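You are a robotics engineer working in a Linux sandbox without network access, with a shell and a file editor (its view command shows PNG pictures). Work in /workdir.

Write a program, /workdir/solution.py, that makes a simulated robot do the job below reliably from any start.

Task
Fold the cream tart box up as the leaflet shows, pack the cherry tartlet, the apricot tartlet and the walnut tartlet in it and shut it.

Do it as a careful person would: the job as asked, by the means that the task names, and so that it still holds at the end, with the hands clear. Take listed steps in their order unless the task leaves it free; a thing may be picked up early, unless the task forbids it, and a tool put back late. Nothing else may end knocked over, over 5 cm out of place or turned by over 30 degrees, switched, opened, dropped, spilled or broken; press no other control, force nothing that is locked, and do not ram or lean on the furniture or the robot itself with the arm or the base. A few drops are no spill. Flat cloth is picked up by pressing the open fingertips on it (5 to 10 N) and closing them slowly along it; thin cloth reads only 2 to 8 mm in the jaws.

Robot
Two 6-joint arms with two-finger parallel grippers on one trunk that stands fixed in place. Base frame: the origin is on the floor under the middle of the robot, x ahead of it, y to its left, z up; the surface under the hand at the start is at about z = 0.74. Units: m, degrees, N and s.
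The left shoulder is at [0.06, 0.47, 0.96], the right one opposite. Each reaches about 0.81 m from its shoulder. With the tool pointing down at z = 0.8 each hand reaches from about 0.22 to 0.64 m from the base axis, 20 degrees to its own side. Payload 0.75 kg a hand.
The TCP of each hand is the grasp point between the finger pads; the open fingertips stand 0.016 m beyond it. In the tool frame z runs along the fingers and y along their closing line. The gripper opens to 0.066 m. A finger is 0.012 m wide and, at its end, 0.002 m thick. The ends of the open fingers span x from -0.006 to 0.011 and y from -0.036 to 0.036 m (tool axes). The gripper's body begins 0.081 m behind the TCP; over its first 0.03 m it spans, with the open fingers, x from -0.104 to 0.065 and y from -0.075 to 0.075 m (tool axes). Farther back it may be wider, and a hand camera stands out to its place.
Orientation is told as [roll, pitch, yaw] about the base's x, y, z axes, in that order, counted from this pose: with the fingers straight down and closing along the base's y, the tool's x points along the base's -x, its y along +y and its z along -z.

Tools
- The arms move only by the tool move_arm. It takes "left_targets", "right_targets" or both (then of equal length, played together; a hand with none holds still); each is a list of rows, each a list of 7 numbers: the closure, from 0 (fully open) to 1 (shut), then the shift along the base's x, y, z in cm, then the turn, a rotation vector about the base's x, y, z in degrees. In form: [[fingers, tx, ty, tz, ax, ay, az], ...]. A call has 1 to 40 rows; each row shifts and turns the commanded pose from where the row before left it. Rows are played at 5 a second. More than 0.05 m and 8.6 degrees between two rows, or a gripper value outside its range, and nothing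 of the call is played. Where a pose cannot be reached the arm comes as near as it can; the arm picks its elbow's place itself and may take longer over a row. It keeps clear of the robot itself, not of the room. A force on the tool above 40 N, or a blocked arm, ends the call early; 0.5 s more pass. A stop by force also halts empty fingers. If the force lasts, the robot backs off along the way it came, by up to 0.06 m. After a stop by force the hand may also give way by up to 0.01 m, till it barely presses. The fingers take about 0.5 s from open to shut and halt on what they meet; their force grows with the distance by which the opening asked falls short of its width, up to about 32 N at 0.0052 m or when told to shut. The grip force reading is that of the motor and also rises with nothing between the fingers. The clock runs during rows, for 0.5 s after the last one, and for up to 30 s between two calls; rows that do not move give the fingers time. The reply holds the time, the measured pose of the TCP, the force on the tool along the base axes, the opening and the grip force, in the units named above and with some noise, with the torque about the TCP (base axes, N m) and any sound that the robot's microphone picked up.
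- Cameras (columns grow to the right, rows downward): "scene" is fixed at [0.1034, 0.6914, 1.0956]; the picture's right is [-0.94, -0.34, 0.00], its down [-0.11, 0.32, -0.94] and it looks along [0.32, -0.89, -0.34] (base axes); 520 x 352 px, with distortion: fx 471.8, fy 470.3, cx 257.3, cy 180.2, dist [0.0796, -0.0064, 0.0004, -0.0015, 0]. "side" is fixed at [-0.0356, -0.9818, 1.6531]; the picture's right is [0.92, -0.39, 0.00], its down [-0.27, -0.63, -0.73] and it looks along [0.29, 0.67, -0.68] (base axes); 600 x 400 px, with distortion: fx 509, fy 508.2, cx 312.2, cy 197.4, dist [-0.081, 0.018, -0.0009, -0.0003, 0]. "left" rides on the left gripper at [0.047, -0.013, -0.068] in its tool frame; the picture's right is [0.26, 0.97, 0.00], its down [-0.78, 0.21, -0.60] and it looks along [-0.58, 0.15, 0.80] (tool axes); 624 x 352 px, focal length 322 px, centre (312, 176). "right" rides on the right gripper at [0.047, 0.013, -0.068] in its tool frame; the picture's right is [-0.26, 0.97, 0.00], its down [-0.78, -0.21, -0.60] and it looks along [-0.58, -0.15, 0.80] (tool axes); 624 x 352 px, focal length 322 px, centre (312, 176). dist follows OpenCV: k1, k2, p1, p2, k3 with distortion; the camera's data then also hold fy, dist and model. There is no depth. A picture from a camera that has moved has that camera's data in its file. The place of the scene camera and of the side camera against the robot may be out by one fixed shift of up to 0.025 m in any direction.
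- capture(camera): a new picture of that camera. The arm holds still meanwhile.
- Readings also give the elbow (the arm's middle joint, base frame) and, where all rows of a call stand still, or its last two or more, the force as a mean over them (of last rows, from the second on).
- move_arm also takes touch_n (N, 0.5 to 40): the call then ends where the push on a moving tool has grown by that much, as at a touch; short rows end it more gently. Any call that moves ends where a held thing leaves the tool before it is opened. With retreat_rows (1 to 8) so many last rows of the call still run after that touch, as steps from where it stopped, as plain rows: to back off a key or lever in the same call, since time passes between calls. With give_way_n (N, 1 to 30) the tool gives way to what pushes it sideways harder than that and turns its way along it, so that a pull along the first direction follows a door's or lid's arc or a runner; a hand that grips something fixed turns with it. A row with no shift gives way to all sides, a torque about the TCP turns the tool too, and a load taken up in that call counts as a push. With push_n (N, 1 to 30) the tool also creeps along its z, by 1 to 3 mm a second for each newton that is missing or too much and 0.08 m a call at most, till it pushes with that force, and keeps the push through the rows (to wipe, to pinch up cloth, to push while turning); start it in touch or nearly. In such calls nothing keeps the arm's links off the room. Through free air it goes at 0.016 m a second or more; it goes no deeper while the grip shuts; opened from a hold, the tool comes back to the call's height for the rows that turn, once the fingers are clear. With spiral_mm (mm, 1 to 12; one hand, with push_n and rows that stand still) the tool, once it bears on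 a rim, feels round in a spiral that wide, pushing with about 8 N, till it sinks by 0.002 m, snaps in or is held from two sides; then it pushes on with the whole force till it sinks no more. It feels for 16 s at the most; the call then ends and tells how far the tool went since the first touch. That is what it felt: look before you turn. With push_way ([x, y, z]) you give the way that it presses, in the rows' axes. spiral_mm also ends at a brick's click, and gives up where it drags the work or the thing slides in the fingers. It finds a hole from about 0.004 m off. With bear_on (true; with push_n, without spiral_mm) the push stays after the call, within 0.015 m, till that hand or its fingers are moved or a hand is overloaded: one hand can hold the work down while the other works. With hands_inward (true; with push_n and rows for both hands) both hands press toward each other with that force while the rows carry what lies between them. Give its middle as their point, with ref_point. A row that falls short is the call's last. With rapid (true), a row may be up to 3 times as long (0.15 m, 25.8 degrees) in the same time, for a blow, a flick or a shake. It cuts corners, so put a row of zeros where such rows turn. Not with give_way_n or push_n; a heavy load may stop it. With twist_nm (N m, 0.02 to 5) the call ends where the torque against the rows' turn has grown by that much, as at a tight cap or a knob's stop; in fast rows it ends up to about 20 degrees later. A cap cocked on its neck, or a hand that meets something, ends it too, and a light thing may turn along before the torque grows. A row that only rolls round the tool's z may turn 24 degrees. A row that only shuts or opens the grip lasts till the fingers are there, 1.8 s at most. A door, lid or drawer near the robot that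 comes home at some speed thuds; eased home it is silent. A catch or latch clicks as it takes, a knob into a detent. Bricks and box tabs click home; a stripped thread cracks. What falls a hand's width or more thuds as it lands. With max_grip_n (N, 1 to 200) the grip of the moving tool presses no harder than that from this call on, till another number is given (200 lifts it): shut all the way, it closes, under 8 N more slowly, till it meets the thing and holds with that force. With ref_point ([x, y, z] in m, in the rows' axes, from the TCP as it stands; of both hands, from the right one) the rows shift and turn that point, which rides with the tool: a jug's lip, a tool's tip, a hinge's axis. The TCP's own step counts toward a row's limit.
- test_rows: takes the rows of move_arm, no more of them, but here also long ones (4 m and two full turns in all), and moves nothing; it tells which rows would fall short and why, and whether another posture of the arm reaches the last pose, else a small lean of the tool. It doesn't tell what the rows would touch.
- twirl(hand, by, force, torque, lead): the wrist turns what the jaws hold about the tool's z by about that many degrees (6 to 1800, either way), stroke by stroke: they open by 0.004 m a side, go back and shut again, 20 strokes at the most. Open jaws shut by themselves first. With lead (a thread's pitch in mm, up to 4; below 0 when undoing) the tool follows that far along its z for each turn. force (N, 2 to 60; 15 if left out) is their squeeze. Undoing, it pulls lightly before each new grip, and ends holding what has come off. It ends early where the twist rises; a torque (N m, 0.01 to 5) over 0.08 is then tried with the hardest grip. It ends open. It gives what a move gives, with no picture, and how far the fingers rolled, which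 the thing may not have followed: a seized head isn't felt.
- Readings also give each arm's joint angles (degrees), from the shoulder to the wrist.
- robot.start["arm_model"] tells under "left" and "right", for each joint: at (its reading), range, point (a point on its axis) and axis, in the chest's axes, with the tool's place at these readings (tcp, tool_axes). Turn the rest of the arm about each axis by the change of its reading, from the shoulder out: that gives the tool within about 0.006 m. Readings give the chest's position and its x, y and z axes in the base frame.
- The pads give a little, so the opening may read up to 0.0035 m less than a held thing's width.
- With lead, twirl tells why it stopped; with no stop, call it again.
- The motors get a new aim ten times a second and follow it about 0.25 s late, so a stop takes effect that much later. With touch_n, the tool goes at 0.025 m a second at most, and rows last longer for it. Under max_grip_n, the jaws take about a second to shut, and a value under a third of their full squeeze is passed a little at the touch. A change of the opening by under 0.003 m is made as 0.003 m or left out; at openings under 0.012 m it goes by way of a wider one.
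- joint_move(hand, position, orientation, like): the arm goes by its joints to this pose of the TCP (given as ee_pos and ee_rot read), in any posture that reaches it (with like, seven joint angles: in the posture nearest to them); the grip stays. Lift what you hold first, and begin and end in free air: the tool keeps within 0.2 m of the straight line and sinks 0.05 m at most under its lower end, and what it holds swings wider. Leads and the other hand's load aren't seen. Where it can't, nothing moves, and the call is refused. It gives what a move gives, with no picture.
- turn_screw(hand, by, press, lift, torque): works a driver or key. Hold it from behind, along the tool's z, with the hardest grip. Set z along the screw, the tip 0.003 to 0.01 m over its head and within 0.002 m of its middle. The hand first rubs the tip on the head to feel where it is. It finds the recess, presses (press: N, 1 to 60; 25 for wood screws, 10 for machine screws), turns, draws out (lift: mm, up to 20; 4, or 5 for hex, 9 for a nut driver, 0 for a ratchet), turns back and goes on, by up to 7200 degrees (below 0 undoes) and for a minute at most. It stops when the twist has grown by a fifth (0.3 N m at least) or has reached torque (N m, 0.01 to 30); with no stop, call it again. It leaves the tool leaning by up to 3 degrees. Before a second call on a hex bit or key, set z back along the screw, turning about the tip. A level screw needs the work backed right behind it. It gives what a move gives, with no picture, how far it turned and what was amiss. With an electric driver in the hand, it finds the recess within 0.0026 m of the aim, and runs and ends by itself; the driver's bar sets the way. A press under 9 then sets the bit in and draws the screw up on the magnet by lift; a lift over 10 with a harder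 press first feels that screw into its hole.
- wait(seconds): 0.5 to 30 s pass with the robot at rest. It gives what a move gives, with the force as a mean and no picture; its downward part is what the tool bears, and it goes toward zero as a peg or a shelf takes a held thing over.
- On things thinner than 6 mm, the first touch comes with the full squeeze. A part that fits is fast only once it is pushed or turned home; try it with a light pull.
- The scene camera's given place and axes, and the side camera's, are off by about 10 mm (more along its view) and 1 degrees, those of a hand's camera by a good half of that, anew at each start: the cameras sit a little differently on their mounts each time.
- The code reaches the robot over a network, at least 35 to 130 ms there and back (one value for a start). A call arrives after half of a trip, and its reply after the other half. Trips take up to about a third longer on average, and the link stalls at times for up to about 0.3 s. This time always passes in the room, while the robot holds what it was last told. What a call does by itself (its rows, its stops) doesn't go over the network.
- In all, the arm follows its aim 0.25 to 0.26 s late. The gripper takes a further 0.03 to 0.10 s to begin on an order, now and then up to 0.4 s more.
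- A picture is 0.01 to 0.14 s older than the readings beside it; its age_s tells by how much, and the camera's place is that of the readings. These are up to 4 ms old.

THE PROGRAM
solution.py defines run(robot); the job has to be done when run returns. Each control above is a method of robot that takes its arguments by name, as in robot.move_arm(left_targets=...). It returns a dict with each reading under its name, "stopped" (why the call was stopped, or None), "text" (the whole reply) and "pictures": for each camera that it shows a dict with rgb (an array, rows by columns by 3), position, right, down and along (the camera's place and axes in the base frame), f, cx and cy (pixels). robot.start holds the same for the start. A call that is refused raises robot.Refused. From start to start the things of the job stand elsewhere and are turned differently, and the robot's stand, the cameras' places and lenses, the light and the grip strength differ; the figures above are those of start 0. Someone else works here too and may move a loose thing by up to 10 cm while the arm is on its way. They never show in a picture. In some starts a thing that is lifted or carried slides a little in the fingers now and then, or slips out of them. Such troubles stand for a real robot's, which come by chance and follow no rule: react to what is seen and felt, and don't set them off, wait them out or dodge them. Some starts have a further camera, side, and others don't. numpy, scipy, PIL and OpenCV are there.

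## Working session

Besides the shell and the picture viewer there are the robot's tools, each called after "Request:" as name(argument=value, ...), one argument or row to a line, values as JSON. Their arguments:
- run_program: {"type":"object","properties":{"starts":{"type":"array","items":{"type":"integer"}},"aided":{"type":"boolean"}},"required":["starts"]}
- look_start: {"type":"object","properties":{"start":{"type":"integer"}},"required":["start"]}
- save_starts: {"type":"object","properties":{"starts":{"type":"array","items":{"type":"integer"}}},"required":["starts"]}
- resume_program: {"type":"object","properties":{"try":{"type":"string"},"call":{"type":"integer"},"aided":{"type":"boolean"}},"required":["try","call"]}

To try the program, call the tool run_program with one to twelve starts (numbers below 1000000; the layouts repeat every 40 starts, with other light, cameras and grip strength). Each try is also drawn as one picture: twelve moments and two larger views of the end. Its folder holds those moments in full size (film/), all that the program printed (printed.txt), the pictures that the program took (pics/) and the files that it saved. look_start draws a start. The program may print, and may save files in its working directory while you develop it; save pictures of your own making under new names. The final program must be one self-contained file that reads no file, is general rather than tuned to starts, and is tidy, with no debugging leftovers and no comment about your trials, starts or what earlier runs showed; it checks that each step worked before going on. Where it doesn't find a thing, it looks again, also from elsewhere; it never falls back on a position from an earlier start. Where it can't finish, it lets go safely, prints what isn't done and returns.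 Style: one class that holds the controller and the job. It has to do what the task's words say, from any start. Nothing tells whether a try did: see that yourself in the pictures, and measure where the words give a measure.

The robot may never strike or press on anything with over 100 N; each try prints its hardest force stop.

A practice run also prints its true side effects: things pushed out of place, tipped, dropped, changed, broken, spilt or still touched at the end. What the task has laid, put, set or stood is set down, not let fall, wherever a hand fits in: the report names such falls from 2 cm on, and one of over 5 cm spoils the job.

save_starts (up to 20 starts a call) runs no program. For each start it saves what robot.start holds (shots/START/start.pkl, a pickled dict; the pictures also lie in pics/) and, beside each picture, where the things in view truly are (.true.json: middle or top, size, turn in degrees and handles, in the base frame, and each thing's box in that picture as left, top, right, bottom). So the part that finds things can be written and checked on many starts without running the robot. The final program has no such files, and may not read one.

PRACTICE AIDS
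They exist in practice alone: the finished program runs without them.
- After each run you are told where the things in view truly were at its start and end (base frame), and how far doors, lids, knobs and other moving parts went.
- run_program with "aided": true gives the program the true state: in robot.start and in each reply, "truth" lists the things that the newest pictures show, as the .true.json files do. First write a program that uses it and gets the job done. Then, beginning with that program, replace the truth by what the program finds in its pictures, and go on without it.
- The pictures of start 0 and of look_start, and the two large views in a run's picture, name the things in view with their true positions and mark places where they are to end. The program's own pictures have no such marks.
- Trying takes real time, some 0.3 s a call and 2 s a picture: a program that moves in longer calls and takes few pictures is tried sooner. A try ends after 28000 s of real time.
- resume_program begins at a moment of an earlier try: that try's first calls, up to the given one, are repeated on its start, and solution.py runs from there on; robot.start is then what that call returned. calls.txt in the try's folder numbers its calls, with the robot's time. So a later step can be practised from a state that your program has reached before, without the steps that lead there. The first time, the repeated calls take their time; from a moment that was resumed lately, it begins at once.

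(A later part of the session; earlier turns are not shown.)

View /tmp/m.png

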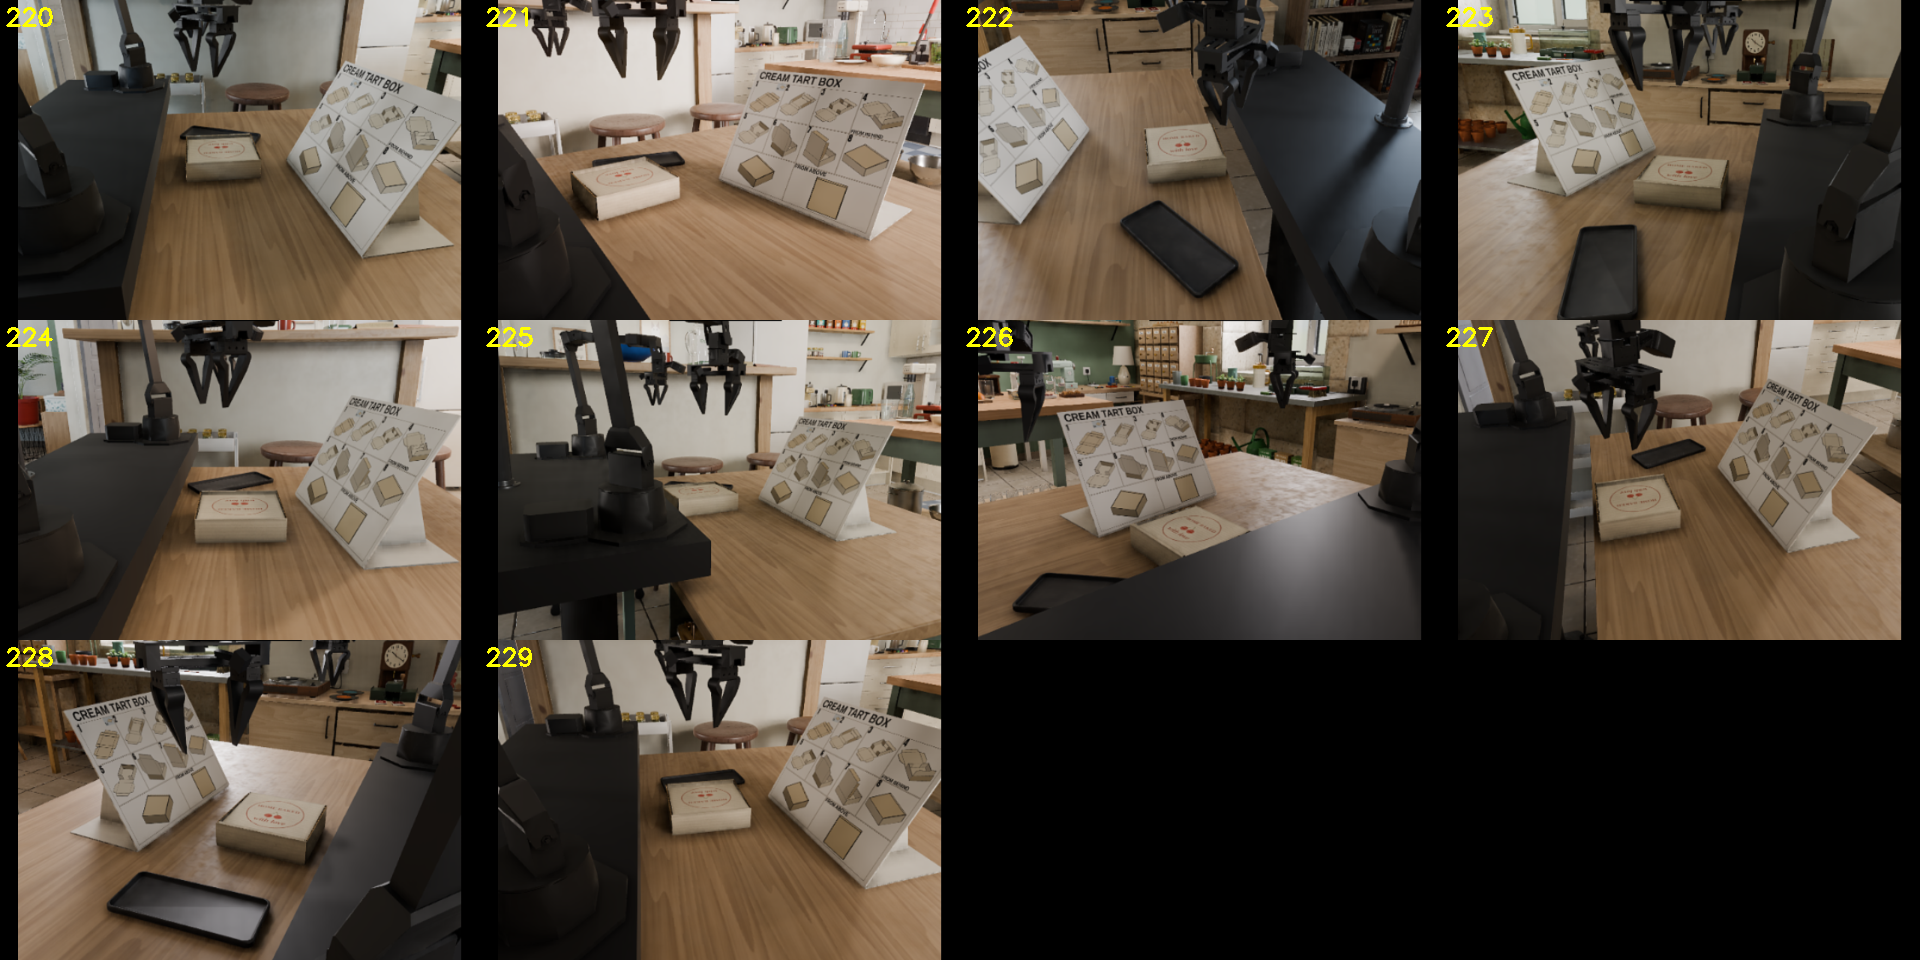

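```bash
cd /workdir && sed -n 330,760p solution.py
```

```text
            closure = closure if goal.gap is None else float(np.clip(1 - goal.gap / OPEN, 0, 1))
            for share in np.arange(1, count + 1) / count:
                q_next = self.joints_for(hand, before.tip + share * (goal.tip - before.tip),
                                         from_vector(share * swing) @ before.axes, q)
                if q_next is None:
                    raise RuntimeError('the %s arm cannot reach there' % hand)
                change = q_next - q
                moving = np.abs(change) > np.radians(0.03)
                travel = np.where(moving & (change * going <= 0), -trailing, travel) + np.abs(change)
                trailing = 0.5 * trailing + np.abs(change)
                going = np.where(moving, np.sign(change), going)
                q = q_next
                force = before.force + share * (goal.force - before.force)
                commands.append((*self.forward(hand, q + self.lead(hand, q, going, force))[:2], closure))
            before = goal
        return SimpleNamespace(commands=commands, going=going, aim=before, moved=travel > np.radians(0.5))

    def send(self, queue, options):
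        """Play as much of a queue of commands (for each row, a command for each hand) as one call takes.

        Returns the reply and how many of the commands were played."""
        rows, done = {hand: [] for hand in queue[0]}, []
        for number, commands in enumerate(queue):
            steps = {hand: np.r_[100 * (tcp - self.arms[hand].command[0]),
                                 np.degrees(to_vector(axes @ self.arms[hand].command[1].T))]
                     for hand, (tcp, axes, _) in commands.items()}
            parts = 1 + int(max(max(np.linalg.norm(step[:3]) / 4.9, np.linalg.norm(step[3:]) / 8.5)
                                for step in steps.values()))
            if len(done) + parts > 40:
                break
            done += [number] * parts
            for hand, (tcp, axes, closure) in commands.items():
                rows[hand] += [[closure, *(steps[hand] / parts).tolist()]] * parts
                self.arms[hand].command, self.arms[hand].closure = (tcp, axes), closure
        reply = self.call('move_arm', **{hand + '_targets': rows[hand] for hand in rows}, **options)
        row = re.search(r'row (\d+)', reply['stopped'] or '')
        return reply, done[min(int(row[1]), len(done)) - 1] if row else done[-1] + 1

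    def move(self, ways, step=0.03, hold=0, free=False, **options):
        """Play a way for one hand or for both. `free`: it ends in free air."""
        plans = {hand: self.plan(hand, way, step) for hand, way in ways.items()}
        length = max(len(plan.commands) for plan in plans.values()) + hold
        queue = [{hand: plan.commands[min(row, len(plan.commands) - 1)] for hand, plan in plans.items()}
                 for row in range(length)]
        resting = [hand for hand in HANDS if hand not in plans]
        harmless = ['left the tool'] + ['(%s hand)' % hand for hand in resting]
        while queue:
            reply, played = self.send(queue, options)
            queue, stop = queue[played:], reply['stopped']
            if stop:
                self.recover(resting)
            if 'out of reach' in reply['text'] or (stop and not any(words in stop for words in harmless)):
                for hand in plans:
                    self.arms[hand].aim = None
                    if not stop:
                        self.anchor(hand)
                raise RuntimeError(stop or 'an arm fell short')
        for hand, plan in plans.items():
            self.arms[hand].going, self.arms[hand].aim = plan.going, plan.aim
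            if np.linalg.norm(self.true_pose(hand)[0] - plan.aim.tip) > 0.025:
                raise RuntimeError('the %s hand is held up' % hand)
            if free and plan.moved.any():
                self.learn_command(hand, plan.moved)

    def recover(self, resting):
        """A stop sets both hands' commands to where the hands are. Give the resting ones theirs back."""
        wanted = {hand: (*self.arms[hand].command, self.arms[hand].closure) for hand in resting}
        for hand in HANDS:
            self.anchor(hand)
        if wanted and self.send([wanted] * 2, {})[0]['stopped']:
            self.recover([])

    def settle(self, hand, within=0.0012):
        """Trim the hand onto its aim, in free air."""
        aim = self.arms[hand].aim
        for _ in range(3):
            if aim is None or np.linalg.norm(self.true_pose(hand)[0] - aim.tip) < within:
                break
            self.move({hand: [pose(aim.tip, aim.axes, rows=1)]}, hold=1, free=True)

    # ------------------------------------------------------------------ the box's shape

    def frames(self, state=None):
        """For each panel, the rotation and the shift that carry it from the flat blank to where it is."""
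        state = self.state if state is None else state
        axes = np.cross([panel.out for panel in PANELS.values()], Z)
        axes[0] = Z
        rotations = from_vector(axes * state[2:CREASES.stop, None])
        shifts = np.tile([*state[:2], TABLE], (len(PANELS), 1))
        for panel in list(PANELS.values())[1:]:
            parent, bend = PANELS[panel.parent].number, rotations[panel.number]
            shifts[panel.number] = shifts[parent] + rotations[parent] @ (panel.crease - bend @ panel.crease)
            rotations[panel.number] = rotations[parent] @ bend
        return rotations, shifts

    def angle(self, name):
        return np.degrees(self.state[PANELS[name].index])

    def spread(self, name):
        return np.degrees(np.sqrt(self.doubt[PANELS[name].index, PANELS[name].index]))

    def expect(self, name, degrees, spread):
        """Take a crease to be bent about so far, till a picture tells better."""
        index = PANELS[name].index
        self.doubt[index], self.doubt[:, index] = 0, 0
        self.state[index], self.doubt[index, index] = np.radians(degrees), np.radians(spread) ** 2
        if spread > SURE:
            self.worked.add(name)

    def loose_panels(self):
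        """The panels that can swing: those off the table that the rolled front wall has not locked."""
        raised = CHAINS[:, 1:] @ (np.abs(self.state[CREASES]) > np.radians(SURE))
        return [panel for name, panel in PANELS.items()
                if raised[panel.number] and not (self.is_locked() and re.search('side|front|top|inner', name))]

    def loosen(self):
        """Allow for a raised lid, and the creases that this step has worked on, being bent otherwise than meant."""
        if self.angle('back wall') > STARTED:
            self.worked |= {'back wall', 'lid'}
        for name in self.worked:
            self.expect(name, self.angle(name), max(self.spread(name), 0.25 * self.angle(name), 12))

    def touched(self):
        """Allow for the box having slid a little."""
        self.doubt[BOX, BOX] += np.diag([0.008, 0.008, 0.05]) ** 2

    def box_axes(self):
        return from_vector(self.state[2] * Z)

    def box_point(self, u=0, v=0, z=0):
        """A point in mm from the middle of the box's base, with z from the table."""
        return np.r_[self.state[:2], TABLE] + self.box_axes() @ np.array([u, v, z]) * MM

    def box_points(self, frames=None):
        """Points along the edges of all panels."""
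        rotations, shifts = (part[EDGES.owner] for part in frames or self.frames())
        return np.einsum('nij,nj->ni', rotations, EDGES.point) + shifts

    def crease(self, name, along=0.0, facing=Y):
        """A panel's crease, at so many mm along it from its point. `facing` (blank axes) tells which way is along."""
        panel = PANELS[name]
        rotation, shift = (part[PANELS[panel.parent].number] for part in self.frames())
        return SimpleNamespace(point=shift + rotation @ (panel.crease + facing * along * MM), along=rotation @ facing,
                               out=rotation @ panel.out, plane=rotation @ np.column_stack([panel.out, Z]))

    @staticmethod
    def astride(crease, place, lean, width=0, finger=0, gap=None, force=(0, 0), rows=3):
        """A pose with the jaws across a crease, leaning inward by `lean`.

        `place` (mm outward and up from the crease) is that of the outer (1) or inner (-1) fingertip or of
        the point between them (0) when the jaws stand `width` apart."""
        tip = crease.point + crease.plane @ (place - finger * polar(width / 2, lean)) * MM
        axes = hand_axes(crease.plane @ polar(1, 90 + lean), crease.along)
        return pose(tip, axes, (width if gap is None else gap) * MM, crease.plane @ force, rows)

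    @staticmethod
    def cast(frames, origin, rays):
        """How many ray lengths away each ray meets the box, and whether it meets a cream face there."""
        rotations, shifts = (part[SLABS.owner] for part in frames)
        normals = np.einsum('sij,skj->ski', rotations, SLABS.normal)
        room = SLABS.offset + np.einsum('ski,si->sk', normals, shifts - origin)
        slope = (rays @ normals.reshape(-1, 3).T).reshape(-1, *room.shape) + 1e-12
        reach = room / slope
        enter = np.where(slope < 0, reach, -np.inf)
        first = enter.max(2)
        first[(first < 0) | (first > np.where(slope > 0, reach, np.inf).min(2))] = np.inf
        ray, slab = np.arange(len(rays)), first.argmin(1)
        return first[ray, slab], np.isfinite(first[ray, slab]) & SLABS.card[slab, enter[ray, slab].argmax(1)]

    # ------------------------------------------------------------------ seeing

    @staticmethod
    def in_picture(camera, points, along):
        """Edge points as pixels, with the edge's normal there and the pixels it moves by for each metre (`pull`)."""
        local = (points - camera.place) @ camera.axes
        sheet = np.cross(local, along @ camera.axes)
        sheet /= np.maximum(np.linalg.norm(sheet[:, :2], axis=1, keepdims=True), 1e-12)
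        return SimpleNamespace(point=points, pixel=project(camera, points), normal=sheet[:, :2],
                               pull=sheet @ camera.axes.T * camera.focal / np.maximum(local[:, 2:], 1e-3))

    @staticmethod
    def find_steps(image, edges, reach):
        """How many pixels along each edge's normal the image falls most steeply, and by how much it falls."""
        offsets = either_way(min(np.max(reach), 40) + 2, 0.5)
        values = sample(image, edges.pixel[:, None] + offsets[:, None] * edges.normal[:, None])
        fall, offsets = np.nan_to_num(values[:, :-4] - values[:, 4:]), offsets[3:-3]
        before, here, after = fall[:, :-2], fall[:, 1:-1], fall[:, 2:]
        peaks = here * (here >= before) * (here >= after)
        best = np.arange(len(fall)), np.argmax(peaks * np.maximum(1 - (offsets / reach[:, None]) ** 2 / 1.5, 0), 1)
        between = (before - after)[best] / np.minimum((before - 2 * here + after)[best], -1e-6)
        return offsets[best[1]] + 0.25 * np.clip(between, -1, 1), peaks[best] * (np.abs(offsets[best[1]]) <= reach)

    def fit_mount(self, hand, picture):
        """Find how the camera sits on the hand from where its picture shows the open fingers."""
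        tcp, axes = self.read_pose(hand)
        given = axes.T @ np.column_stack([picture['right'], picture['down'], picture['along']])
        mount = SimpleNamespace(place=axes.T @ (picture['position'] - tcp), axes=from_vector(to_vector(given)),
                                focal=picture['f'], centre=np.array([picture['cx'], picture['cy']]))
        dark = -np.sqrt(picture['rgb'].astype(np.float32).mean(2))
        smooth = cv2.GaussianBlur(dark, (0, 0), 1.2)
        normal = self.in_picture(mount, FINGER_EDGES.point, FINGER_EDGES.along).normal
        error = np.zeros(6)
        for reach, step, width in ((15, 1.5, 4), (2, 0.5, 2)):
            trials = error[:3] + lattice(*[either_way(reach, step) * MM] * 3)
            pixels = project(mount, FINGER_EDGES.point - trials[:, None])
            fall = sample(smooth, pixels - width * normal) - sample(smooth, pixels + width * normal)
            error[:3] = trials[np.argmax(np.nansum(np.clip(fall, -1, 2.5), 1))]
        mount.place = mount.place + error[:3]
        prior = np.diag([140.0] * 3 + [100.0] * 3) ** 2
        for reach in (4, 4, 3, 2, 2, 1.5, 1.5, 1.5):
            edges = self.in_picture(mount, FINGER_EDGES.point, FINGER_EDGES.along)
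            offset, fall = self.find_steps(dark, edges, np.full(len(normal), reach))
            slopes = -np.c_[edges.pull, np.cross(edges.point - mount.place, edges.pull)]
            weighted = slopes.T * np.clip((fall - 0.7) / 1.5, 0, 1) ** 2 / np.hypot(1, offset / 0.3)
            change = np.linalg.solve(weighted @ slopes + prior, weighted @ offset - prior @ error)
            error += change
            mount.place, mount.axes = mount.place + change[:3], from_vector(change[3:]) @ mount.axes
        fingers = np.zeros(dark.shape, np.uint8)
        for sign in (-1, 1):
            corners = [(x, sign * (33 + y), 16 - up) for up in (0, 62)
                       for x in (-0.4 - 0.4 * up, 9.1 + 0.25 * up) for y in (0.08 * up, 3 + 0.45 * up)]
            cv2.fillConvexPoly(fingers, cv2.convexHull(np.int32(project(mount, np.array(corners) * MM))), 1)
        mount.fingers = cv2.dilate(fingers, np.ones((7, 7), np.uint8))
        self.mounts[hand] = mount

    def camera(self, view, state):
        """The camera that took a view, according to an estimate."""
        mount = self.mounts[view.hand]
        tip, axes = self.true_pose(view.hand, view.joints, state[ARM[view.hand]])
        axes = from_vector(state[JITTER][3:]) @ axes
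        return SimpleNamespace(place=tip + state[JITTER][:3] + axes @ (mount.place - TIP), axes=axes @ mount.axes,
                               focal=mount.focal, centre=mount.centre)

    def photograph(self, hand):
        """A picture by a hand: `cream` is high on card, `tint` holds warmth and brightness; NaN on the robot."""
        picture = self.call('capture', camera=hand)['pictures'][hand]
        if hand not in self.mounts:
            self.fit_mount(hand, picture)
        view = SimpleNamespace(hand=hand, joints=self.joints(hand), state=self.state.copy())
        camera, hidden = self.camera(view, self.state), self.mounts[hand].fingers.copy()
        other = LEFT if hand == RIGHT else RIGHT
        tip, axes = self.true_pose(other)
        elbow, _, wrist = self.forward(other, self.joints(other))[3][2:5]
        half = self.gap(other) / 2 / MM
        balls = [(tip + axes @ (x, sign * y, -up) * MM, radius * MM) for sign in (-1, 1) for x, y, up, radius in (
            (0, half, 5, 12), (0, half + 6, 28, 20), (0, half + 12, 62, 30), (0, 45, 115, 42), (-65, 0, 130, 42))]
        balls += [(wrist + share * (end - wrist), 0.05) for end in (elbow, (tip + wrist) / 2)
                  for share in np.linspace(0, 1, 7)]
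        balls += [(self.true_pose(hand)[0], 0.035)] * (self.gap(hand) < 0.055)
        for middle, radius in balls:
            depth = (middle - camera.place) @ camera.axes[:, 2]
            if depth > 0.5 * np.linalg.norm(middle - camera.place):
                size = camera.focal * radius * np.linalg.norm(middle - camera.place) / depth ** 2
                cv2.circle(hidden, np.int32(project(camera, middle)).tolist(), int(size), 1, -1)
        logs = np.log(cv2.GaussianBlur(picture['rgb'].astype(np.float32), (0, 0), 0.7) + 6)
        logs[hidden > 0] = np.nan
        red, green, blue = logs.transpose(2, 0, 1)
        view.cream, view.tint = 3.5 * (green - red) + blue - 0.75 * green, (red - blue, green.copy())
        return view

    def outline(self, view, state, panels):
        """The points of these panels' edges where the view should show card on one side and none on the other."""
        frames, camera = self.frames(state), self.camera(view, state)
        ways = np.einsum('nij,nj->ni', frames[0][EDGES.owner], EDGES.along)
        edges = self.in_picture(camera, self.box_points(frames), ways)
        beside = edges.pixel[:, None] + np.array([[-3], [3]]) * edges.normal[:, None]
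        scale = np.linalg.norm(edges.pull, axis=1)
        chosen = np.flatnonzero(panels[EDGES.owner] & np.isfinite(sample(view.cream, beside)).all(1) & (scale < 1e4))
        rays, across = edges.point[chosen] - camera.place, 1.2 * edges.pull[chosen] / scale[chosen, None] ** 2
        reach, card = self.cast(frames, camera.place, np.vstack([rays, rays - across, rays + across]))
        card = card.reshape(3, -1).astype(int)
        sign = (card[1] - card[2]) * (reach[:len(rays)] > 0.998)
        chosen, sign = chosen[sign != 0], sign[sign != 0, None]
        return SimpleNamespace(point=edges.point[chosen], pixel=edges.pixel[chosen], normal=sign * edges.normal[chosen],
                               pull=sign * edges.pull[chosen], scale=scale[chosen], owner=EDGES.owner[chosen],
                               crease=EDGES.crease[chosen], count=len(chosen), camera=camera, frames=frames)

    def slide_to_fit(self, view, state, panels, reach, swing, step):
        """The estimate with the box shifted and turned to where its outline fits the view best."""
        edges = self.outline(view, state, panels)
        if edges.count < 10:
            return state
        some = slice(None, None, 1 + edges.count // 200)
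        middle, across = np.r_[state[:2], TABLE], 0.8 * step * unit(edges.pull[some])
        shifts = lattice(either_way(reach, step), either_way(reach, step), [0])
        yaws, scores = either_way(np.radians(swing), step / 0.17), []
        for yaw in yaws:
            inside, outside = (sample(view.cream, project(
                edges.camera, (edges.point[some] + side * across - middle) @ from_vector(yaw * Z).T
                + middle + shifts[:, None])) for side in (-1, 1))
            scores.append(np.nansum(np.clip((inside - outside) / 0.45, -1, 1), 1)
                          - 3 * (shifts ** 2).sum(1) / reach ** 2 - 3 * (yaw / yaws[-1]) ** 2)
        yaw, shift = np.unravel_index(np.argmax(scores), (len(yaws), len(shifts)))
        state = state.copy()
        state[BOX] += [*shifts[shift, :2], yaws[yaw]]
        return state

    def bend_to_fit(self, view, state, doubt, panel, panels):
        """The best fit of these panels to the view, of those with one crease bent to each angle that looks likely."""
        spread, moved = np.sqrt(doubt[panel.index, panel.index]), panels & CHAINS[:, panel.number]
        length = np.max((EDGES.point[moved[EDGES.owner]] - panel.crease) @ panel.out)
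        lowest = 0 if panel.parent == 'base' else -0.3
        angles = np.unique(np.maximum(self.state[panel.index] + either_way(2.5 * spread, 0.0018 / length), lowest))
        trials = np.tile(state, (len(angles), 1))
        trials[:, panel.index] = angles
        scores = -0.5 * ((angles - self.state[panel.index]) / spread) ** 2
        for number, trial in enumerate(trials):
            edges = self.outline(view, trial, moved)
            if edges.count:
                fall = self.find_steps(view.cream, edges, np.maximum(0.0015 * edges.scale, 1.2))[1]
                scores[number] += np.sum(np.clip(fall / 0.25, 0, 1) - 0.45)
        fits = []
        while len(fits) < 4 and np.isfinite(scores.max()):
            best = scores.argmax()
            scores[max(best - 2, 0):best + 3] = -np.inf
            fits.append(self.refine(view, trials[best], doubt, panels, (3.5, 2.5, 1.5)))
        return max(fits, key=lambda fit: fit.score)

    def slopes(self, view, state, edges):
        """How many pixels each edge point moves by for each unit of each figure of the estimate."""
        def turning(middle):
            return np.cross(edges.point - middle, edges.pull)

        slopes = np.zeros((edges.count, len(state)))
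        slopes[:, :2] = edges.pull[:, :2]
        for panel in PANELS.values():
            rotation, shift = (part[panel.number] for part in edges.frames)
            axis = rotation @ np.cross(panel.out, Z) if panel.parent else Z
            moved = CHAINS[edges.owner, panel.number]
            slopes[:, panel.index] = moved * (turning(shift + rotation @ panel.crease) @ axis)
        tcp, axes, jacobian, _ = self.forward(view.hand, view.joints + state[ARM[view.hand]][:6])
        slopes[:, JITTER] = -np.c_[edges.pull, turning(tcp + axes @ TIP)]
        slopes[:, ARM[view.hand]] = -np.c_[np.c_[edges.pull, turning(tcp)] @ jacobian, edges.pull, edges.pull @ axes]
        return slopes

    def refine(self, view, state, doubt, panels, reaches):
        """Kalman update of the estimate by the edges found within ever smaller reaches (mm) of a first guess."""
        fit = SimpleNamespace(state=state, doubt=doubt, found=np.zeros(len(PANELS)), sought=np.zeros(len(PANELS)))
        for reach in reaches:
            edges = self.outline(view, fit.state, panels)
            if edges.count < 5:
                break
            window = np.maximum(reach * MM * edges.scale, 2.0)
            offset, fall = self.find_steps(view.cream, edges, window)
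            slopes = self.slopes(view, fit.state, edges)
            noise = np.hypot(1.0, np.where(edges.crease, 0.0016, 0.0008) * edges.scale)
            trust, miss = np.clip((fall - 0.1) / 0.15, 0, 1) / noise ** 2, 0 * offset
            for _ in range(4):
                weighted = slopes.T * trust / (1 + (miss / (0.3 * window)) ** 2)
                fit.doubt = np.linalg.solve(np.eye(len(state)) + doubt @ weighted @ slopes, doubt)
                state = self.state + fit.doubt @ weighted @ (offset + slopes @ (fit.state - self.state))
                miss = offset - slopes @ (state - fit.state)
            fit.state = state
            fit.found = np.bincount(edges.owner, (fall > 0.12) & (np.abs(miss) < 0.75 * window), len(PANELS))
            fit.sought = np.bincount(edges.owner, minlength=len(PANELS))
        fit.share = fit.found.sum() / max(fit.sought.sum(), 1)
        change = fit.state - self.state
        fit.score = fit.found.sum() - 0.6 * fit.sought.sum() - 0.25 * change @ np.linalg.solve(doubt, change)
        return fit

    def match(self, view, reach=0.0):
        """Fit the estimate to a view. With `reach`, the box may lie that far from where it is thought to."""
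        state, doubt = self.state, self.doubt.copy()
        spread = np.sqrt(np.diag(doubt))
        unsure = np.r_[False, spread[CREASES] > np.radians(SURE)]
        sure = ~CHAINS[:, unsure].any(1)
        if reach:
            doubt[BOX, BOX] += np.diag([reach, reach, 0.5]) ** 2
            for share in (1, 0.25):
                state = self.slide_to_fit(view, state, sure, share * reach, share * 40, 0.011)
        if spread[ARM[view.hand]][3:6].max() > 0.02:
            reaches = (24, 18, 12, 8, 5, 3, 2)
        else:
            state, reaches = self.slide_to_fit(view, state, sure, 0.021, 7, 0.003), (4, 3, 2)
        fit = self.refine(view, state, doubt, sure, reaches)
        for panel in PANELS.values():
            if unsure[panel.number]:
                unsure[panel.number] = False
                fit = self.bend_to_fit(view, fit.state, doubt, panel, ~CHAINS[:, unsure].any(1))
        fit = self.refine(view, fit.state, doubt, ~unsure, (3, 2, 1.5))
        for panel in self.loose_panels():
            moved = CHAINS[:, panel.number]
            if fit.share > 0.38 and fit.found[moved].sum() < 0.85 * fit.sought[moved].sum() - 4:
                wider = doubt.copy()
                wider[panel.index, panel.index] += np.radians(12) ** 2
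                other = self.bend_to_fit(view, fit.state, wider, panel, ~unsure)
                if min(other.score - fit.score, other.found.sum() - fit.found.sum()) > 4:
                    fit, doubt = other, wider
        return fit

    def look(self, hand, reach=0.0):
        """Update the estimate by a new picture, and tell whether the picture agreed with it."""
        self.state[JITTER], self.doubt[JITTER], self.doubt[:, JITTER] = 0, 0, 0
        view = self.view = self.photograph(hand)
        self.doubt[JITTER, JITTER] = np.diag(JITTER_SPREAD ** 2)
        self.doubt[ARM[hand], ARM[hand]] += np.diag(ARM_DRIFT ** 2)
        fit = self.match(view)
        if reach and fit.share < 0.85:
            fit = max(fit, self.match(view, reach), key=lambda one: one.score)
        view.fit = fit
        jumped = np.linalg.norm((fit.state - self.state)[:2]) > 0.012
        lenient = not reach and (self.retrying or any(arm.closure > 0.9 for arm in self.arms.values()))
        fewest = 50 if reach and (jumped or fit.share < 0.9) else 12
        if fit.share < (0.4 if lenient else 0.6) or fit.found.sum() < fewest:
            return not reach and fit.sought.sum() < 20
        self.state, self.doubt, view.state = fit.state, (fit.doubt + fit.doubt.T) / 2, fit.state.copy()
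        return True

    def from_above(self, view, height):
        """A view's `tint` on the table's grid, for things of this height."""
        camera = self.camera(view, np.r_[self.state[:JITTER.start], view.state[JITTER]])
        cells = np.dstack([GRID, np.full(GRID.shape[:2], TABLE + height)])
        steep = unit(camera.place - cells)[..., 2] > 0.6
        return np.where(steep, [sample(image, project(camera, cells)) for image in view.tint], np.nan)

    def blank_cells(self, *states):
        """The cells that the flat blank covers by any of these estimates."""
        cells = np.zeros(GRID.shape[:2], np.uint8)
        for state in states:
            for panel in PANELS.values():
                corners = panel.outline @ from_vector(state[2] * Z)[:2, :2].T + state[:2]
                cv2.fillConvexPoly(cells, np.int32((corners - GRID[0, 0]) / CELL)[:, ::-1].copy(), 1)
        return cells

    def map_table(self, views):
        """Find the table's near edge, and how far each cell is from anything that is neither wood nor the blank."""
        maps = [self.from_above(view, 0.003) for view in views]
        blanks = [self.blank_cells(view.state, self.state) for view in views]
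        for hand in HANDS:
            card = np.hstack([one[:, blank > 0] for one, blank, view in zip(maps, blanks, views) if view.hand == hand])
            self.card_tint[hand] = np.nanmedian(card, 1)[:, None, None]
```

```bash
cd /workdir && sed -n 760,1190p solution.py
```

```text
            self.card_tint[hand] = np.nanmedian(card, 1)[:, None, None]
        warmth, light = np.stack([one - self.card_tint[view.hand] for one, view in zip(maps, views)], 1)
        wood = (warmth > 0.05) & (warmth < 0.75) & (light > -0.85)
        seen = np.isfinite(warmth) & [cv2.dilate(blank, np.ones((7, 7))) == 0 for blank in blanks]
        pairs = seen[:, 6:] & seen[:, :-6]
        steps = pairs & (sum(np.abs(tint[:, 6:] - tint[:, :-6]) for tint in (warmth, light)) > 0.3)
        lines = GRID[:-6, 0, 0][2 * steps.sum((0, 2)) > np.maximum(pairs.sum((0, 2)), 60)]
        self.table_edge = lines[lines < 0.31].max(initial=0.18)
        taken = (2 * (wood & seen).sum(0) < seen.sum(0)) & (GRID[..., 0] > self.table_edge + 0.012)
        taken = cv2.morphologyEx(np.uint8(taken), cv2.MORPH_OPEN, np.ones((4, 4)))
        for contour in cv2.findContours(taken, cv2.RETR_EXTERNAL, cv2.CHAIN_APPROX_SIMPLE)[0]:
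            patch = cv2.drawContours(0 * taken, [contour], -1, 1, -1)
            sharp = np.sum(patch[3:-3] * steps.any(0)) > 0.04 * patch.sum()    # unlike glare
            taken[patch > 0] = sharp and patch.sum() > 180
        taken = cv2.morphologyEx(taken, cv2.MORPH_CLOSE, np.ones((25, 25)))
        self.clearance = CELL * (cv2.distanceTransform(1 - taken, cv2.DIST_L2, 5)
                                 - cv2.distanceTransform(taken, cv2.DIST_L2, 5))

    def tartlets_in_view(self):
        """The middles of the golden discs of a tartlet's size that the last picture shows."""
        golden = (self.from_above(self.view, 0.017) - self.card_tint[self.view.hand])[0]
        seen, golden = np.float32(np.isfinite(golden)), np.float32(np.clip(np.nan_to_num(golden), 0, 0.8))
        radius = np.hypot(*np.meshgrid(*[either_way(0.036, CELL)] * 2))

        def mean(inner, outer):
            ring = np.float32((radius >= inner) & (radius < outer))
            area = cv2.filter2D(seen, -1, ring, borderType=cv2.BORDER_CONSTANT)
            total = cv2.filter2D(golden, -1, ring, borderType=cv2.BORDER_CONSTANT)
            return np.where(area > 0.6 * ring.sum(), total / np.maximum(area, 1), np.nan)

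        crust = mean(0.015, 0.026)
        score = np.nan_to_num(np.where(crust > 0.5, crust - mean(0.026, 0.035), 0))
        found = []
        while score.max() > 0.25:
            middle = GRID[np.unravel_index(score.argmax(), score.shape)]
            score[np.linalg.norm(GRID - middle, axis=2) < 0.042] = 0
            found.append(np.r_[middle, TABLE + 0.005])
        return found

    # ------------------------------------------------------------------ moves

    def go(self, hand, *way, **options):
        self.move({hand: way}, **options)

    def here(self, hand):
        return self.arms[hand].aim or pose(*self.true_pose(hand))

    def pause(self, seconds):
        self.call('wait', seconds=seconds)

    def within_reach(self, hand, goal):
        """The pose, drawn toward the shoulder if the arm is too short for it."""
        wrist = goal.tip - HAND * goal.axes[:, 2] - self.arms[hand].points[1]
        excess = np.linalg.norm(wrist[:2]) - np.sqrt((REACH + 0.01) ** 2 - wrist[2] ** 2)
        return shifted(goal, -max(excess, 0) * unit(wrist * (1, 1, 0)), goal.rows)

    def travel(self, hand, goal, height=0.12):
        """Go to a pose in free air by way of a safe height."""
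        start, level = self.here(hand), TABLE + height
        way = [pose([*start.tip[:2], level], start.axes)] if start.tip[2] < level else []
        over = pose([*goal.tip[:2], max(level, goal.tip[2])], goal.axes, goal.gap)
        way += self.unwound(hand, way[-1] if way else start, over) + [shifted(goal)] * 2
        self.go(hand, *[self.within_reach(hand, step) for step in way], free=True)

    def unwound(self, hand, start, goal):
        """Poses on a straight line that roll the wrist the way round that its range allows."""
        shoulder, ends = self.arms[hand].points[1], []
        for end in (start, goal):
            wrist = end.tip - HAND * end.axes[:, 2]
            heading = np.arctan2(wrist[1] - shoulder[1], wrist[0] - shoulder[0])
            tilt = Rotation.align_vectors([end.axes[:, 2]], [-Z])[0]
            level = tilt.inv().as_matrix() @ end.axes
            roll = (np.arctan2(-level[1, 0], -level[0, 0]) - heading + np.pi) % (2 * np.pi) - np.pi
            ends.append(np.r_[end.tip, tilt.as_rotvec(), heading + roll])
        return [pose(now[:3], from_vector(now[3:6]) @ tool_axes([0, 0, np.degrees(now[6])]), goal.gap)
                for now in np.linspace(*ends, 5)[1:]]

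    def park(self, hand):
        side = 1 if hand == LEFT else -1
        goal = pose([0.3, 0.3 * side, 1.03], tool_axes([0, 0, -35 * side]), OPEN)
        if np.linalg.norm(self.here(hand).tip - goal.tip) > 0.02 or self.gap(hand) < 0.06:
            self.travel(hand, goal, self.headroom())

    def headroom(self):
        """A height over the table at which the hands pass over the box."""
        return max(self.box_points()[:, 2].max() - TABLE, 0.04) + 0.05

    def look_at(self, hand, target, facing, height, aside=0.1, reach=0.13):
        """Look at a point from so far above it and back from it, as near to that as the arm reaches."""
        shoulder = self.arms[hand].points[1]
        wrist = target + (height + HAND) * Z - aside * facing - shoulder
        wrist[:2] = unit(wrist[:2]) * np.clip(np.linalg.norm(wrist[:2]), 0.2, np.sqrt(0.55 ** 2 - wrist[2] ** 2))
        axes = hand_axes(shoulder + wrist - target, facing) @ turn(Y, 15)
        self.travel(hand, pose(shoulder + wrist + HAND * axes[:, 2], axes, OPEN), self.headroom())
        return self.look(hand, reach)

    def survey(self, hand, *names, v=0):
        """Find the box and the angles of these creases, from more places than one if need be."""
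        ahead = -Y if hand == LEFT else Y
        places = ((ahead, 0.28, 0.12), (X, 0.3, 0.1), (unit(ahead + X), 0.25, 0.2), (unit(ahead - X), 0.33, 0.05))
        found = False
        for reach in (0.13, 0.25):
            for facing, height, aside in places:
                found |= self.look_at(hand, self.box_point(0, v), facing, max(height, self.headroom()), aside, reach)
                if found and all(self.spread(name) < SURE for name in names):
                    return
            if found:
                return
            self.loosen()
        raise RuntimeError('the box is not to be seen')

    def aim(self, hand, target, shift, height=None):
        """Go near the pose that `target` gives, look at the box from there, and return the pose as it then is."""
        planned = target()
        self.travel(hand, shifted(planned, shift, gap=OPEN), height or self.headroom())
        if not self.look(hand) or np.linalg.norm(target().tip - planned.tip) > 0.025:
            raise RuntimeError('the box is not as it was')
        return target()

    def come_down(self, hand, goal, last=0.010):
        """Sink to just above a pose and trim the hand's place there."""
        self.go(hand, shifted(goal, (last + 0.02) * Z), shifted(goal, last * Z, 3), hold=1, free=True)
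        self.settle(hand, 0.002)

    def grip_card(self, hand, goal, force=25):
        """Shut the jaws on the faces of a panel."""
        self.go(hand, shifted(goal, rows=3, gap=0.0005), hold=3, max_grip_n=force)
        self.check_card(hand)

    def check_card(self, hand):
        if not 0.0008 < self.gap(hand) < 0.011:
            raise RuntimeError('the %s hand holds no card' % hand)

    def let_go(self, hand, gap=0.03, rise=0.04):
        here = self.here(hand)
        self.go(hand, shifted(here, rows=4, gap=gap), shifted(here, -rise * here.axes[:, 2], 2, gap=gap), free=True)
        self.touched()

    def lift_off(self, hand, rise=0.05):
        here = self.here(hand)
        self.go(hand, shifted(here, rows=2), shifted(here, 0.008 * Z, 2), shifted(here, rise * Z, 2), free=True)
        self.touched()

    def pressing(self, hand, u, v, lean):
        """The shut fingers on the flat card, leaning toward the hand's own side."""
        axes, side = self.box_axes(), 1 if hand == LEFT else -1
        return pose(self.box_point(u, v, 3 + 2 * np.sin(np.radians(lean))),
                    hand_axes(axes @ np.r_[0, polar(1, 90 - side * lean)], axes[:, 0]), 0.0)

    def hold_down(self, hand, u, v, lean, press=15, height=None):
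        goal = self.aim(hand, lambda: self.pressing(hand, u, v, lean), 0.085 * Z, height)
        self.go(hand, shifted(goal, 0.08 * Z, 3), max_grip_n=200)
        self.come_down(hand, goal)
        self.go(hand, shifted(goal, rows=2), shifted(goal, rows=2, force=-press * Z))

    def withdraw(self):
        """Open both hands and draw them back along their fingers, clear of the box."""
        for hand in HANDS:
            self.arms[hand].aim = None
            here = self.here(hand)
            if here.tip[2] < TABLE + self.headroom():
                gap = min(self.gap(hand) + 0.016, OPEN)
                away = self.within_reach(hand, shifted(here, 0.01 * Z - 0.05 * here.axes[:, 2], 4))
                with suppress(RuntimeError):
                    self.go(hand, shifted(here, rows=4, gap=gap), away, max_grip_n=200)
        for hand in HANDS:
            with suppress(RuntimeError):
                self.park(hand)
        self.touched()

    # ------------------------------------------------------------------ placing the box

    def strain(self, hand, tcps, wrists):
        """How far poses are from being easy for an arm: in reach, off the trunk, and off the joints' limits."""
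        ways = wrists - self.arms[hand].points[1]
        lengths = np.linalg.norm(ways, axis=1, keepdims=True)
        rises, crooks = np.arcsin(ways[:, 2:] / lengths), np.arccos(np.minimum(lengths / STRETCHED, 1))
        forearms = unit(ways * (1, 1, 0)) * np.cos(rises - crooks) + Z * np.sin(rises - crooks)
        bends = np.degrees(np.arccos(np.sum(forearms * unit(tcps - wrists), 1)))
        return np.maximum([lengths[:, 0] - REACH, np.interp(tcps[:, 2], *KEEP_OUT) - tcps[:, 0],
                           (np.abs(bends - 66) - 54) * MM, (16 - np.degrees(rises + crooks)[:, 0]) * 3 * MM], 0).sum(0)

    def station(self, wanted, work, swing=12):
        """The place (x, y, yaw) nearest to the wanted one where the box is clear of other things,
        and where the hands reach and have room for these (hand, pose) pairs."""
        def placed(points):
            in_box = (np.array(points) - self.box_point()) @ self.box_axes()
            return np.einsum('kij,nj->kni', rotations, in_box) + middles[:, None]

        changes = lattice(either_way(0.1, 0.01), either_way(0.16, 0.01), np.radians(either_way(swing, 4)))
        places = np.array([*wanted[:2], np.radians(wanted[2])]) + changes
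        rotations, middles = from_vector(places[:, 2:] * Z), np.c_[places[:, :2], np.full(len(places), TABLE)]
        solid = list(self.box_points()[::7])
        box = placed(solid)
        fault = 3 * np.max((TRUNK - box[..., 0]) * (np.abs(box[..., 2] - TABLE - 0.045) < 0.03), 1, initial=0)
        fault += np.maximum(self.table_edge + 0.065 - places[:, 0], 0)
        for hand, goal in work:
            solid += [goal.tip + goal.axes @ (x, sign * y, -up) for sign in (-1, 1) for y, up in (
                (goal.gap / 2 + 0.003, 0), (goal.gap / 2 + 0.02, 0.035), (0.075, 0.097)) for x in (-0.3 * up, 0.2 * up)]
            tcps, wrists = placed([goal.tip - goal.axes @ TIP, goal.tip - HAND * goal.axes[:, 2]]).transpose(1, 0, 2)
            fault += 3 * self.strain(hand, tcps, wrists)
            if goal.tip[2] < TABLE + 0.01:
                fault += np.maximum(self.table_edge + 0.02 + goal.gap / 2 - tcps[:, 0], 0)
        cells = (placed([point for point in solid if point[2] < TABLE + 0.028])[..., :2] - GRID[0, 0]) / CELL
        fault += np.maximum(0.012 - np.fmin.reduce(sample(self.clearance, cells[..., ::-1]), 1), 0)
        best = np.argmin(25 * fault + np.linalg.norm(changes * (1, 1, 0.25), axis=1))
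        self.cramped = fault[best] > 0.004
        return places[best]

    def is_at(self, place, within=0.015):
        return np.linalg.norm((place - self.state[BOX]) * (1, 1, 0.12)) < within

    def carry_box(self, hand, place):
        """Slide the box, which the hand holds by a wall, to a new place."""
        here, (tip, _) = self.here(hand), self.true_pose(hand)
        swing, middle = from_vector((place[2] - self.state[2]) * Z), self.box_point()
        goal = pose(np.r_[place[:2], TABLE] + swing @ (here.tip - middle), swing @ here.axes, rows=3)
        self.go(hand, goal, step=0.012)
        self.state[BOX] = *(self.true_pose(hand)[0] + swing @ (middle - tip))[:2], place[2]
        self.touched()
        self.check_card(hand)

    def drag_blank(self, place):
        """Slide the flat blank over the table under the pressing fingertips."""
        def on_base():
            return pose(self.box_point(0, -60, 3), self.box_axes() @ tool_axes([0, 0, 90]), OPEN)

        start = self.aim(RIGHT, on_base, 0.1 * Z)
        self.come_down(RIGHT, start)
        self.state[BOX] = place
        end = on_base()
        force = 4 * unit(end.tip - start.tip) - 17 * Z
        self.go(RIGHT, shifted(start, 0, 2, -17 * Z), shifted(start, 0, 1, force), shifted(end, 0, 5, force),
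                step=0.015)
        self.arms[RIGHT].aim.tip[:2] = self.true_pose(RIGHT)[0][:2]
        self.lift_off(RIGHT)

    def on_far_side(self):
        return self.astride(self.crease('far side', 30), polar(24, 100), -10, gap=60)

    def take_far_side(self):
        goal = self.aim(RIGHT, self.on_far_side, 0.055 * Z)
        self.go(RIGHT, shifted(goal, 0.04 * Z), goal, hold=1, free=True)
        self.grip_card(RIGHT, goal)

    def bring_box(self, place, within=0.015):
        """Have the right hand bring the open box to a place, unless it is there."""
        for _ in range(4):
            if self.is_at(place, within):
                return
            self.park(LEFT)
            hold = self.on_far_side()
            if self.angle('far side') < 60 or np.any(self.within_reach(RIGHT, hold).tip != hold.tip):
                self.drag_blank(place)
            else:
                self.take_far_side()
                self.carry_box(RIGHT, place)
                self.let_go(RIGHT)
            self.survey(RIGHT, v=-30)

    # ------------------------------------------------------------------ the job: sides and ears

    def get_bearings(self):
        """Find the blank, learn both arms' errors on it, and map what else stands on the table."""
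        self.park(LEFT)
        self.doubt[BOX, BOX] = np.diag([0.2, 0.2, 0.6]) ** 2
        for guess in ((0.38, -0.15), (0.42, -0.28), (0.34, -0.02)):
            self.state[BOX] = *guess, 0
            if self.look_at(RIGHT, self.box_point(), X, 0.34, reach=0.22):
                break
        else:
            raise RuntimeError('the blank is not to be seen')
        views = [self.view]
        for hand, places in ((RIGHT, ((60, -200, X, 0.24, 0.08), (0, 60, Y, 0.26, 0.15), (-40, -140, Y, 0.1, 0.05))),
                             (LEFT, ((0, 90, -Y, 0.28, 0.12), (20, 260, -Y, 0.33, 0.14), (0, 140, -Y, 0.08, 0.22)))):
            for u, v, facing, height, aside in places:
                if not self.look_at(hand, self.box_point(u, v), facing, height, aside):
                    self.survey(hand)
                views.append(self.view)
            self.park(hand)
        self.map_table(views)

    def at_edge(self, side, lean=-6.0, outside=8.0, force=(0, 0), gap=None, rows=2):
        """The outer fingertip on the table beside a flat side's ear, the inner one near the slit behind the ear."""
        crease = self.crease(side + ' side', PINCH_AT[side])
        return self.astride(crease, (48.5 + outside, -0.5), lean, 47, 1, gap, force, rows)

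    def side_station(self, side):
        crease = self.crease(side + ' side', BEND_AT[side])
        work = [(RIGHT, self.at_edge(side, lean, outside))
                for lean, outside in ((-6, 8), (-14, -14), (10, -6), (24, -9), (37, -15))]
        work += [(RIGHT, self.astride(crease, polar(33, 88 + lean), lean, 3)) for lean in (10, 22, 34, 47)]
        work += [(RIGHT, self.astride(crease, (57, 0), -8, 66, 1))]
        if side == 'near':
            return self.station((0.405, -0.23, -10), work)
        yaw = np.degrees(self.state[2])
        pinch = self.arms[RIGHT].points[1][:2] + polar(0.47, np.clip(yaw + 30, 22, 40))
        return self.station((*pinch - polar(0.174, yaw - 41), yaw), work, swing=0)

    def pinch_up(self, side):
        """Start a side off the table: one fingertip presses into the slit, the other squeezes the ear's edge,
        and the hand rolls over the first. To free that again, the hand rolls back over the other, set on the ear."""
        def rolled(lean, press, gap=0, rows=4):
            return self.astride(crease, (1.5 + outside, 0), lean, gap or 45, -1, gap, (0, -press), rows)

        def freeing(lean):
            if side == 'far':
                return rolled(min(lean, 24), 10), rolled(min(lean, 24), 0, 53, 3)
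            return (rolled(lean, 10, rows=3), rolled(lean, 3, 53),
                    *[rolled(lean, 1, gap, 1) for gap in (45, 37, 29, 21, 14)],
                    self.astride(crease, (14 + outside, 7), -16, 14, 1, rows=10),
                    self.astride(crease, (14 + outside, 5), -16, 14, 1, rows=2))

        self.come_down(RIGHT, self.aim(RIGHT, lambda: self.at_edge(side), 0.04 * Z))
        crease = self.crease(side + ' side', PINCH_AT[side])
        self.go(RIGHT, self.at_edge(side, force=(0, -2), rows=3))
        for force in ((-1, -1), (-2, 0), (-3, 1.5), (-4, 3)):
            self.go(RIGHT, self.at_edge(side, outside=-6, force=force, rows=3), hold=1)
            outside = ((self.true_pose(RIGHT)[0] - crease.point) @ crease.out + self.gap(RIGHT) / 2) / MM - 48.5
            if outside < -3:
                break
        lean, peak = -2, 37 if side == 'far' else 43
        try:
            self.go(RIGHT, self.at_edge(side, -3, outside, (-1, -8)), self.at_edge(side, -2.5, outside, (0, -20)),
                    hold=2)
            self.go(RIGHT, self.at_edge(side, lean, outside, (0, -20), 0, 5), max_grip_n=17)
            self.expect(side + ' side', 12, 7)
            for lean, press, seconds in ((6, 21, 0), (17, 19, 0), (peak - 7, 17, 4), (peak, 15, 6)):
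                self.go(RIGHT, rolled(lean, press), hold=1)
                if self.gap(RIGHT) < 0.038:
                    raise RuntimeError('the ear slipped from the fingertips')
                if seconds:
                    self.pause(seconds)
        finally:
            for _ in range(3 if self.gap(RIGHT) > 0.038 else 0):
                with suppress(RuntimeError):
                    self.go(RIGHT, *freeing(lean))
                    break
            self.lift_off(RIGHT, 0.025)
        self.expect(side + ' side', 18, 5)

    def bend_side(self, side):
        """Grip a started side by its faces, bend it past upright and hold it there till it has set."""
        def on_faces(slope, lean, gap=0, rows=2):
            skew = np.radians(slope - lean)
            width = max(2.0, depth / np.tan(skew) + 3 / np.sin(skew) - 0.1 * depth)
            tip = polar(50.4, slope) + polar(1.5, slope - 90) - polar(depth, 90 + lean) - polar(0.1 * depth, lean)
            return self.astride(crease, tip, lean, width, 1, gap, rows=rows)

        def around():
            edge = polar(50.4, self.angle(name))
            return self.astride(self.crease(name, BEND_AT[side]), edge + (9, -min(edge[1], 20)), -8, 66, 1)

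        name, peak = side + ' side', 135
        wide = self.aim(RIGHT, around, 0.05 * Z)
        start, crease = self.angle(name), self.crease(name, BEND_AT[side])
        if start < STARTED:
            raise RuntimeError('the %s still lies flat' % name)
        depth = min(polar(50.4, start)[1], 20) - 1
        self.come_down(RIGHT, wide, 0.012)
        self.expect(name, 45, 20)
        self.go(RIGHT, wide, on_faces(start, -8, None, 4),
                *[on_faces(slope, np.interp(slope, [20, 55, 95, 135], [-7, 0, 12, 47]))
                  for slope in np.linspace(start + 7, peak, 8)], max_grip_n=25)
        self.check_card(RIGHT)
        self.pause(8)
        self.go(RIGHT, *[on_faces(slope, slope - 90, rows=3) for slope in (110, SET * peak + 3)])
        self.expect(name, SET * peak, 10)

    def fold_side(self, side):
        flat = self.angle(side + ' side') < STARTED
        self.bring_box(self.side_station(side), 0.018 if flat else 0.03)
        if flat:
            self.pinch_up(side)
        self.bend_side(side)
        self.carry_box(RIGHT, self.side_station('near') if side == 'far' else self.ear_station())
        self.let_go(RIGHT)
        self.survey(RIGHT, side + ' side', v=-30)

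    def on_ear(self, name, angle):
        """The jaws from above on an ear that is bent by this angle."""
        side, end = 1 if 'far' in name else -1, 1 if 'front' in name else -1
        ahead, inward = polar(1, angle)
        way = self.box_axes() @ (-side * inward, end * ahead, 0)
        return pose(self.box_point(97.5 * side, 88.2 * end, 28.5) + 0.036 * way, hand_axes(Z, -side * way), 0.034)

    def ear_station(self):
        work = [(LEFT, self.pressing(LEFT, u, 175, 40)) for u in (-55, 55)]
        work += [(RIGHT, self.on_ear(name, 0)) for name in PANELS if name.endswith(' ear')]
        return self.station((0.36, -0.23, 0), work)

    def roll_in(self, name, holding, peak):
        """Grip a panel where `holding` says for each angle, bend it to `peak` and let it set."""
        def ready():
            return holding(self.angle(name))

        goal = self.aim(RIGHT, ready, -0.055 * ready().axes[:, 2])
        self.go(RIGHT, shifted(goal, -0.04 * goal.axes[:, 2], 2), shifted(goal, rows=3), hold=1, free=True)
        self.grip_card(RIGHT, goal, 22)
        there = np.linspace(self.angle(name), peak, 2 + int(abs(peak - self.angle(name)) / 6))[1:]
        back = np.linspace(peak, SET * peak, 11)[1:]
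        self.expect(name, 50, 25)
        self.go(RIGHT, *[shifted(holding(angle), gap=0.0005) for angle in there])
        self.check_card(RIGHT)
        self.pause(8)
        self.go(RIGHT, *[shifted(holding(angle), gap=0.0005) for angle in back])
        self.expect(name, SET * peak, 12)
        self.let_go(RIGHT, 0.02)

    def fold_ears(self, side):
        names = [name for name in (side + ' front ear', side + ' back ear') if self.angle(name) < EAR_IN]
        self.bring_box(self.ear_station(), 0.025)
        self.hold_down(LEFT, -55 if side == 'far' else 55, 175, 40)
        for name in names:
            self.roll_in(name, lambda angle: self.on_ear(name, angle), 147)
        self.lift_off(LEFT, 0.08)
        self.expect(side + ' side', self.angle(side + ' side'), 5)
        self.survey(RIGHT, *names)

    # ------------------------------------------------------------------ the job: the front wall

    def at_front(self, place, lean, width=0, finger=0, gap=None, force=(0, 0), rows=3, along=0):
        return self.astride(self.crease('front wall', along, X), place, lean, width, finger, gap, force, rows)

    def expect_wall(self, wall, top, inner, spread):
        self.expect('front wall', wall, spread)
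        self.expect('wall top', top, 2.5)
        self.expect('inner wall', inner, spread)

    def front_station(self, *leans):
        """A place for the box where the left hand can get under the front wall, and stand on it with these leans."""
```

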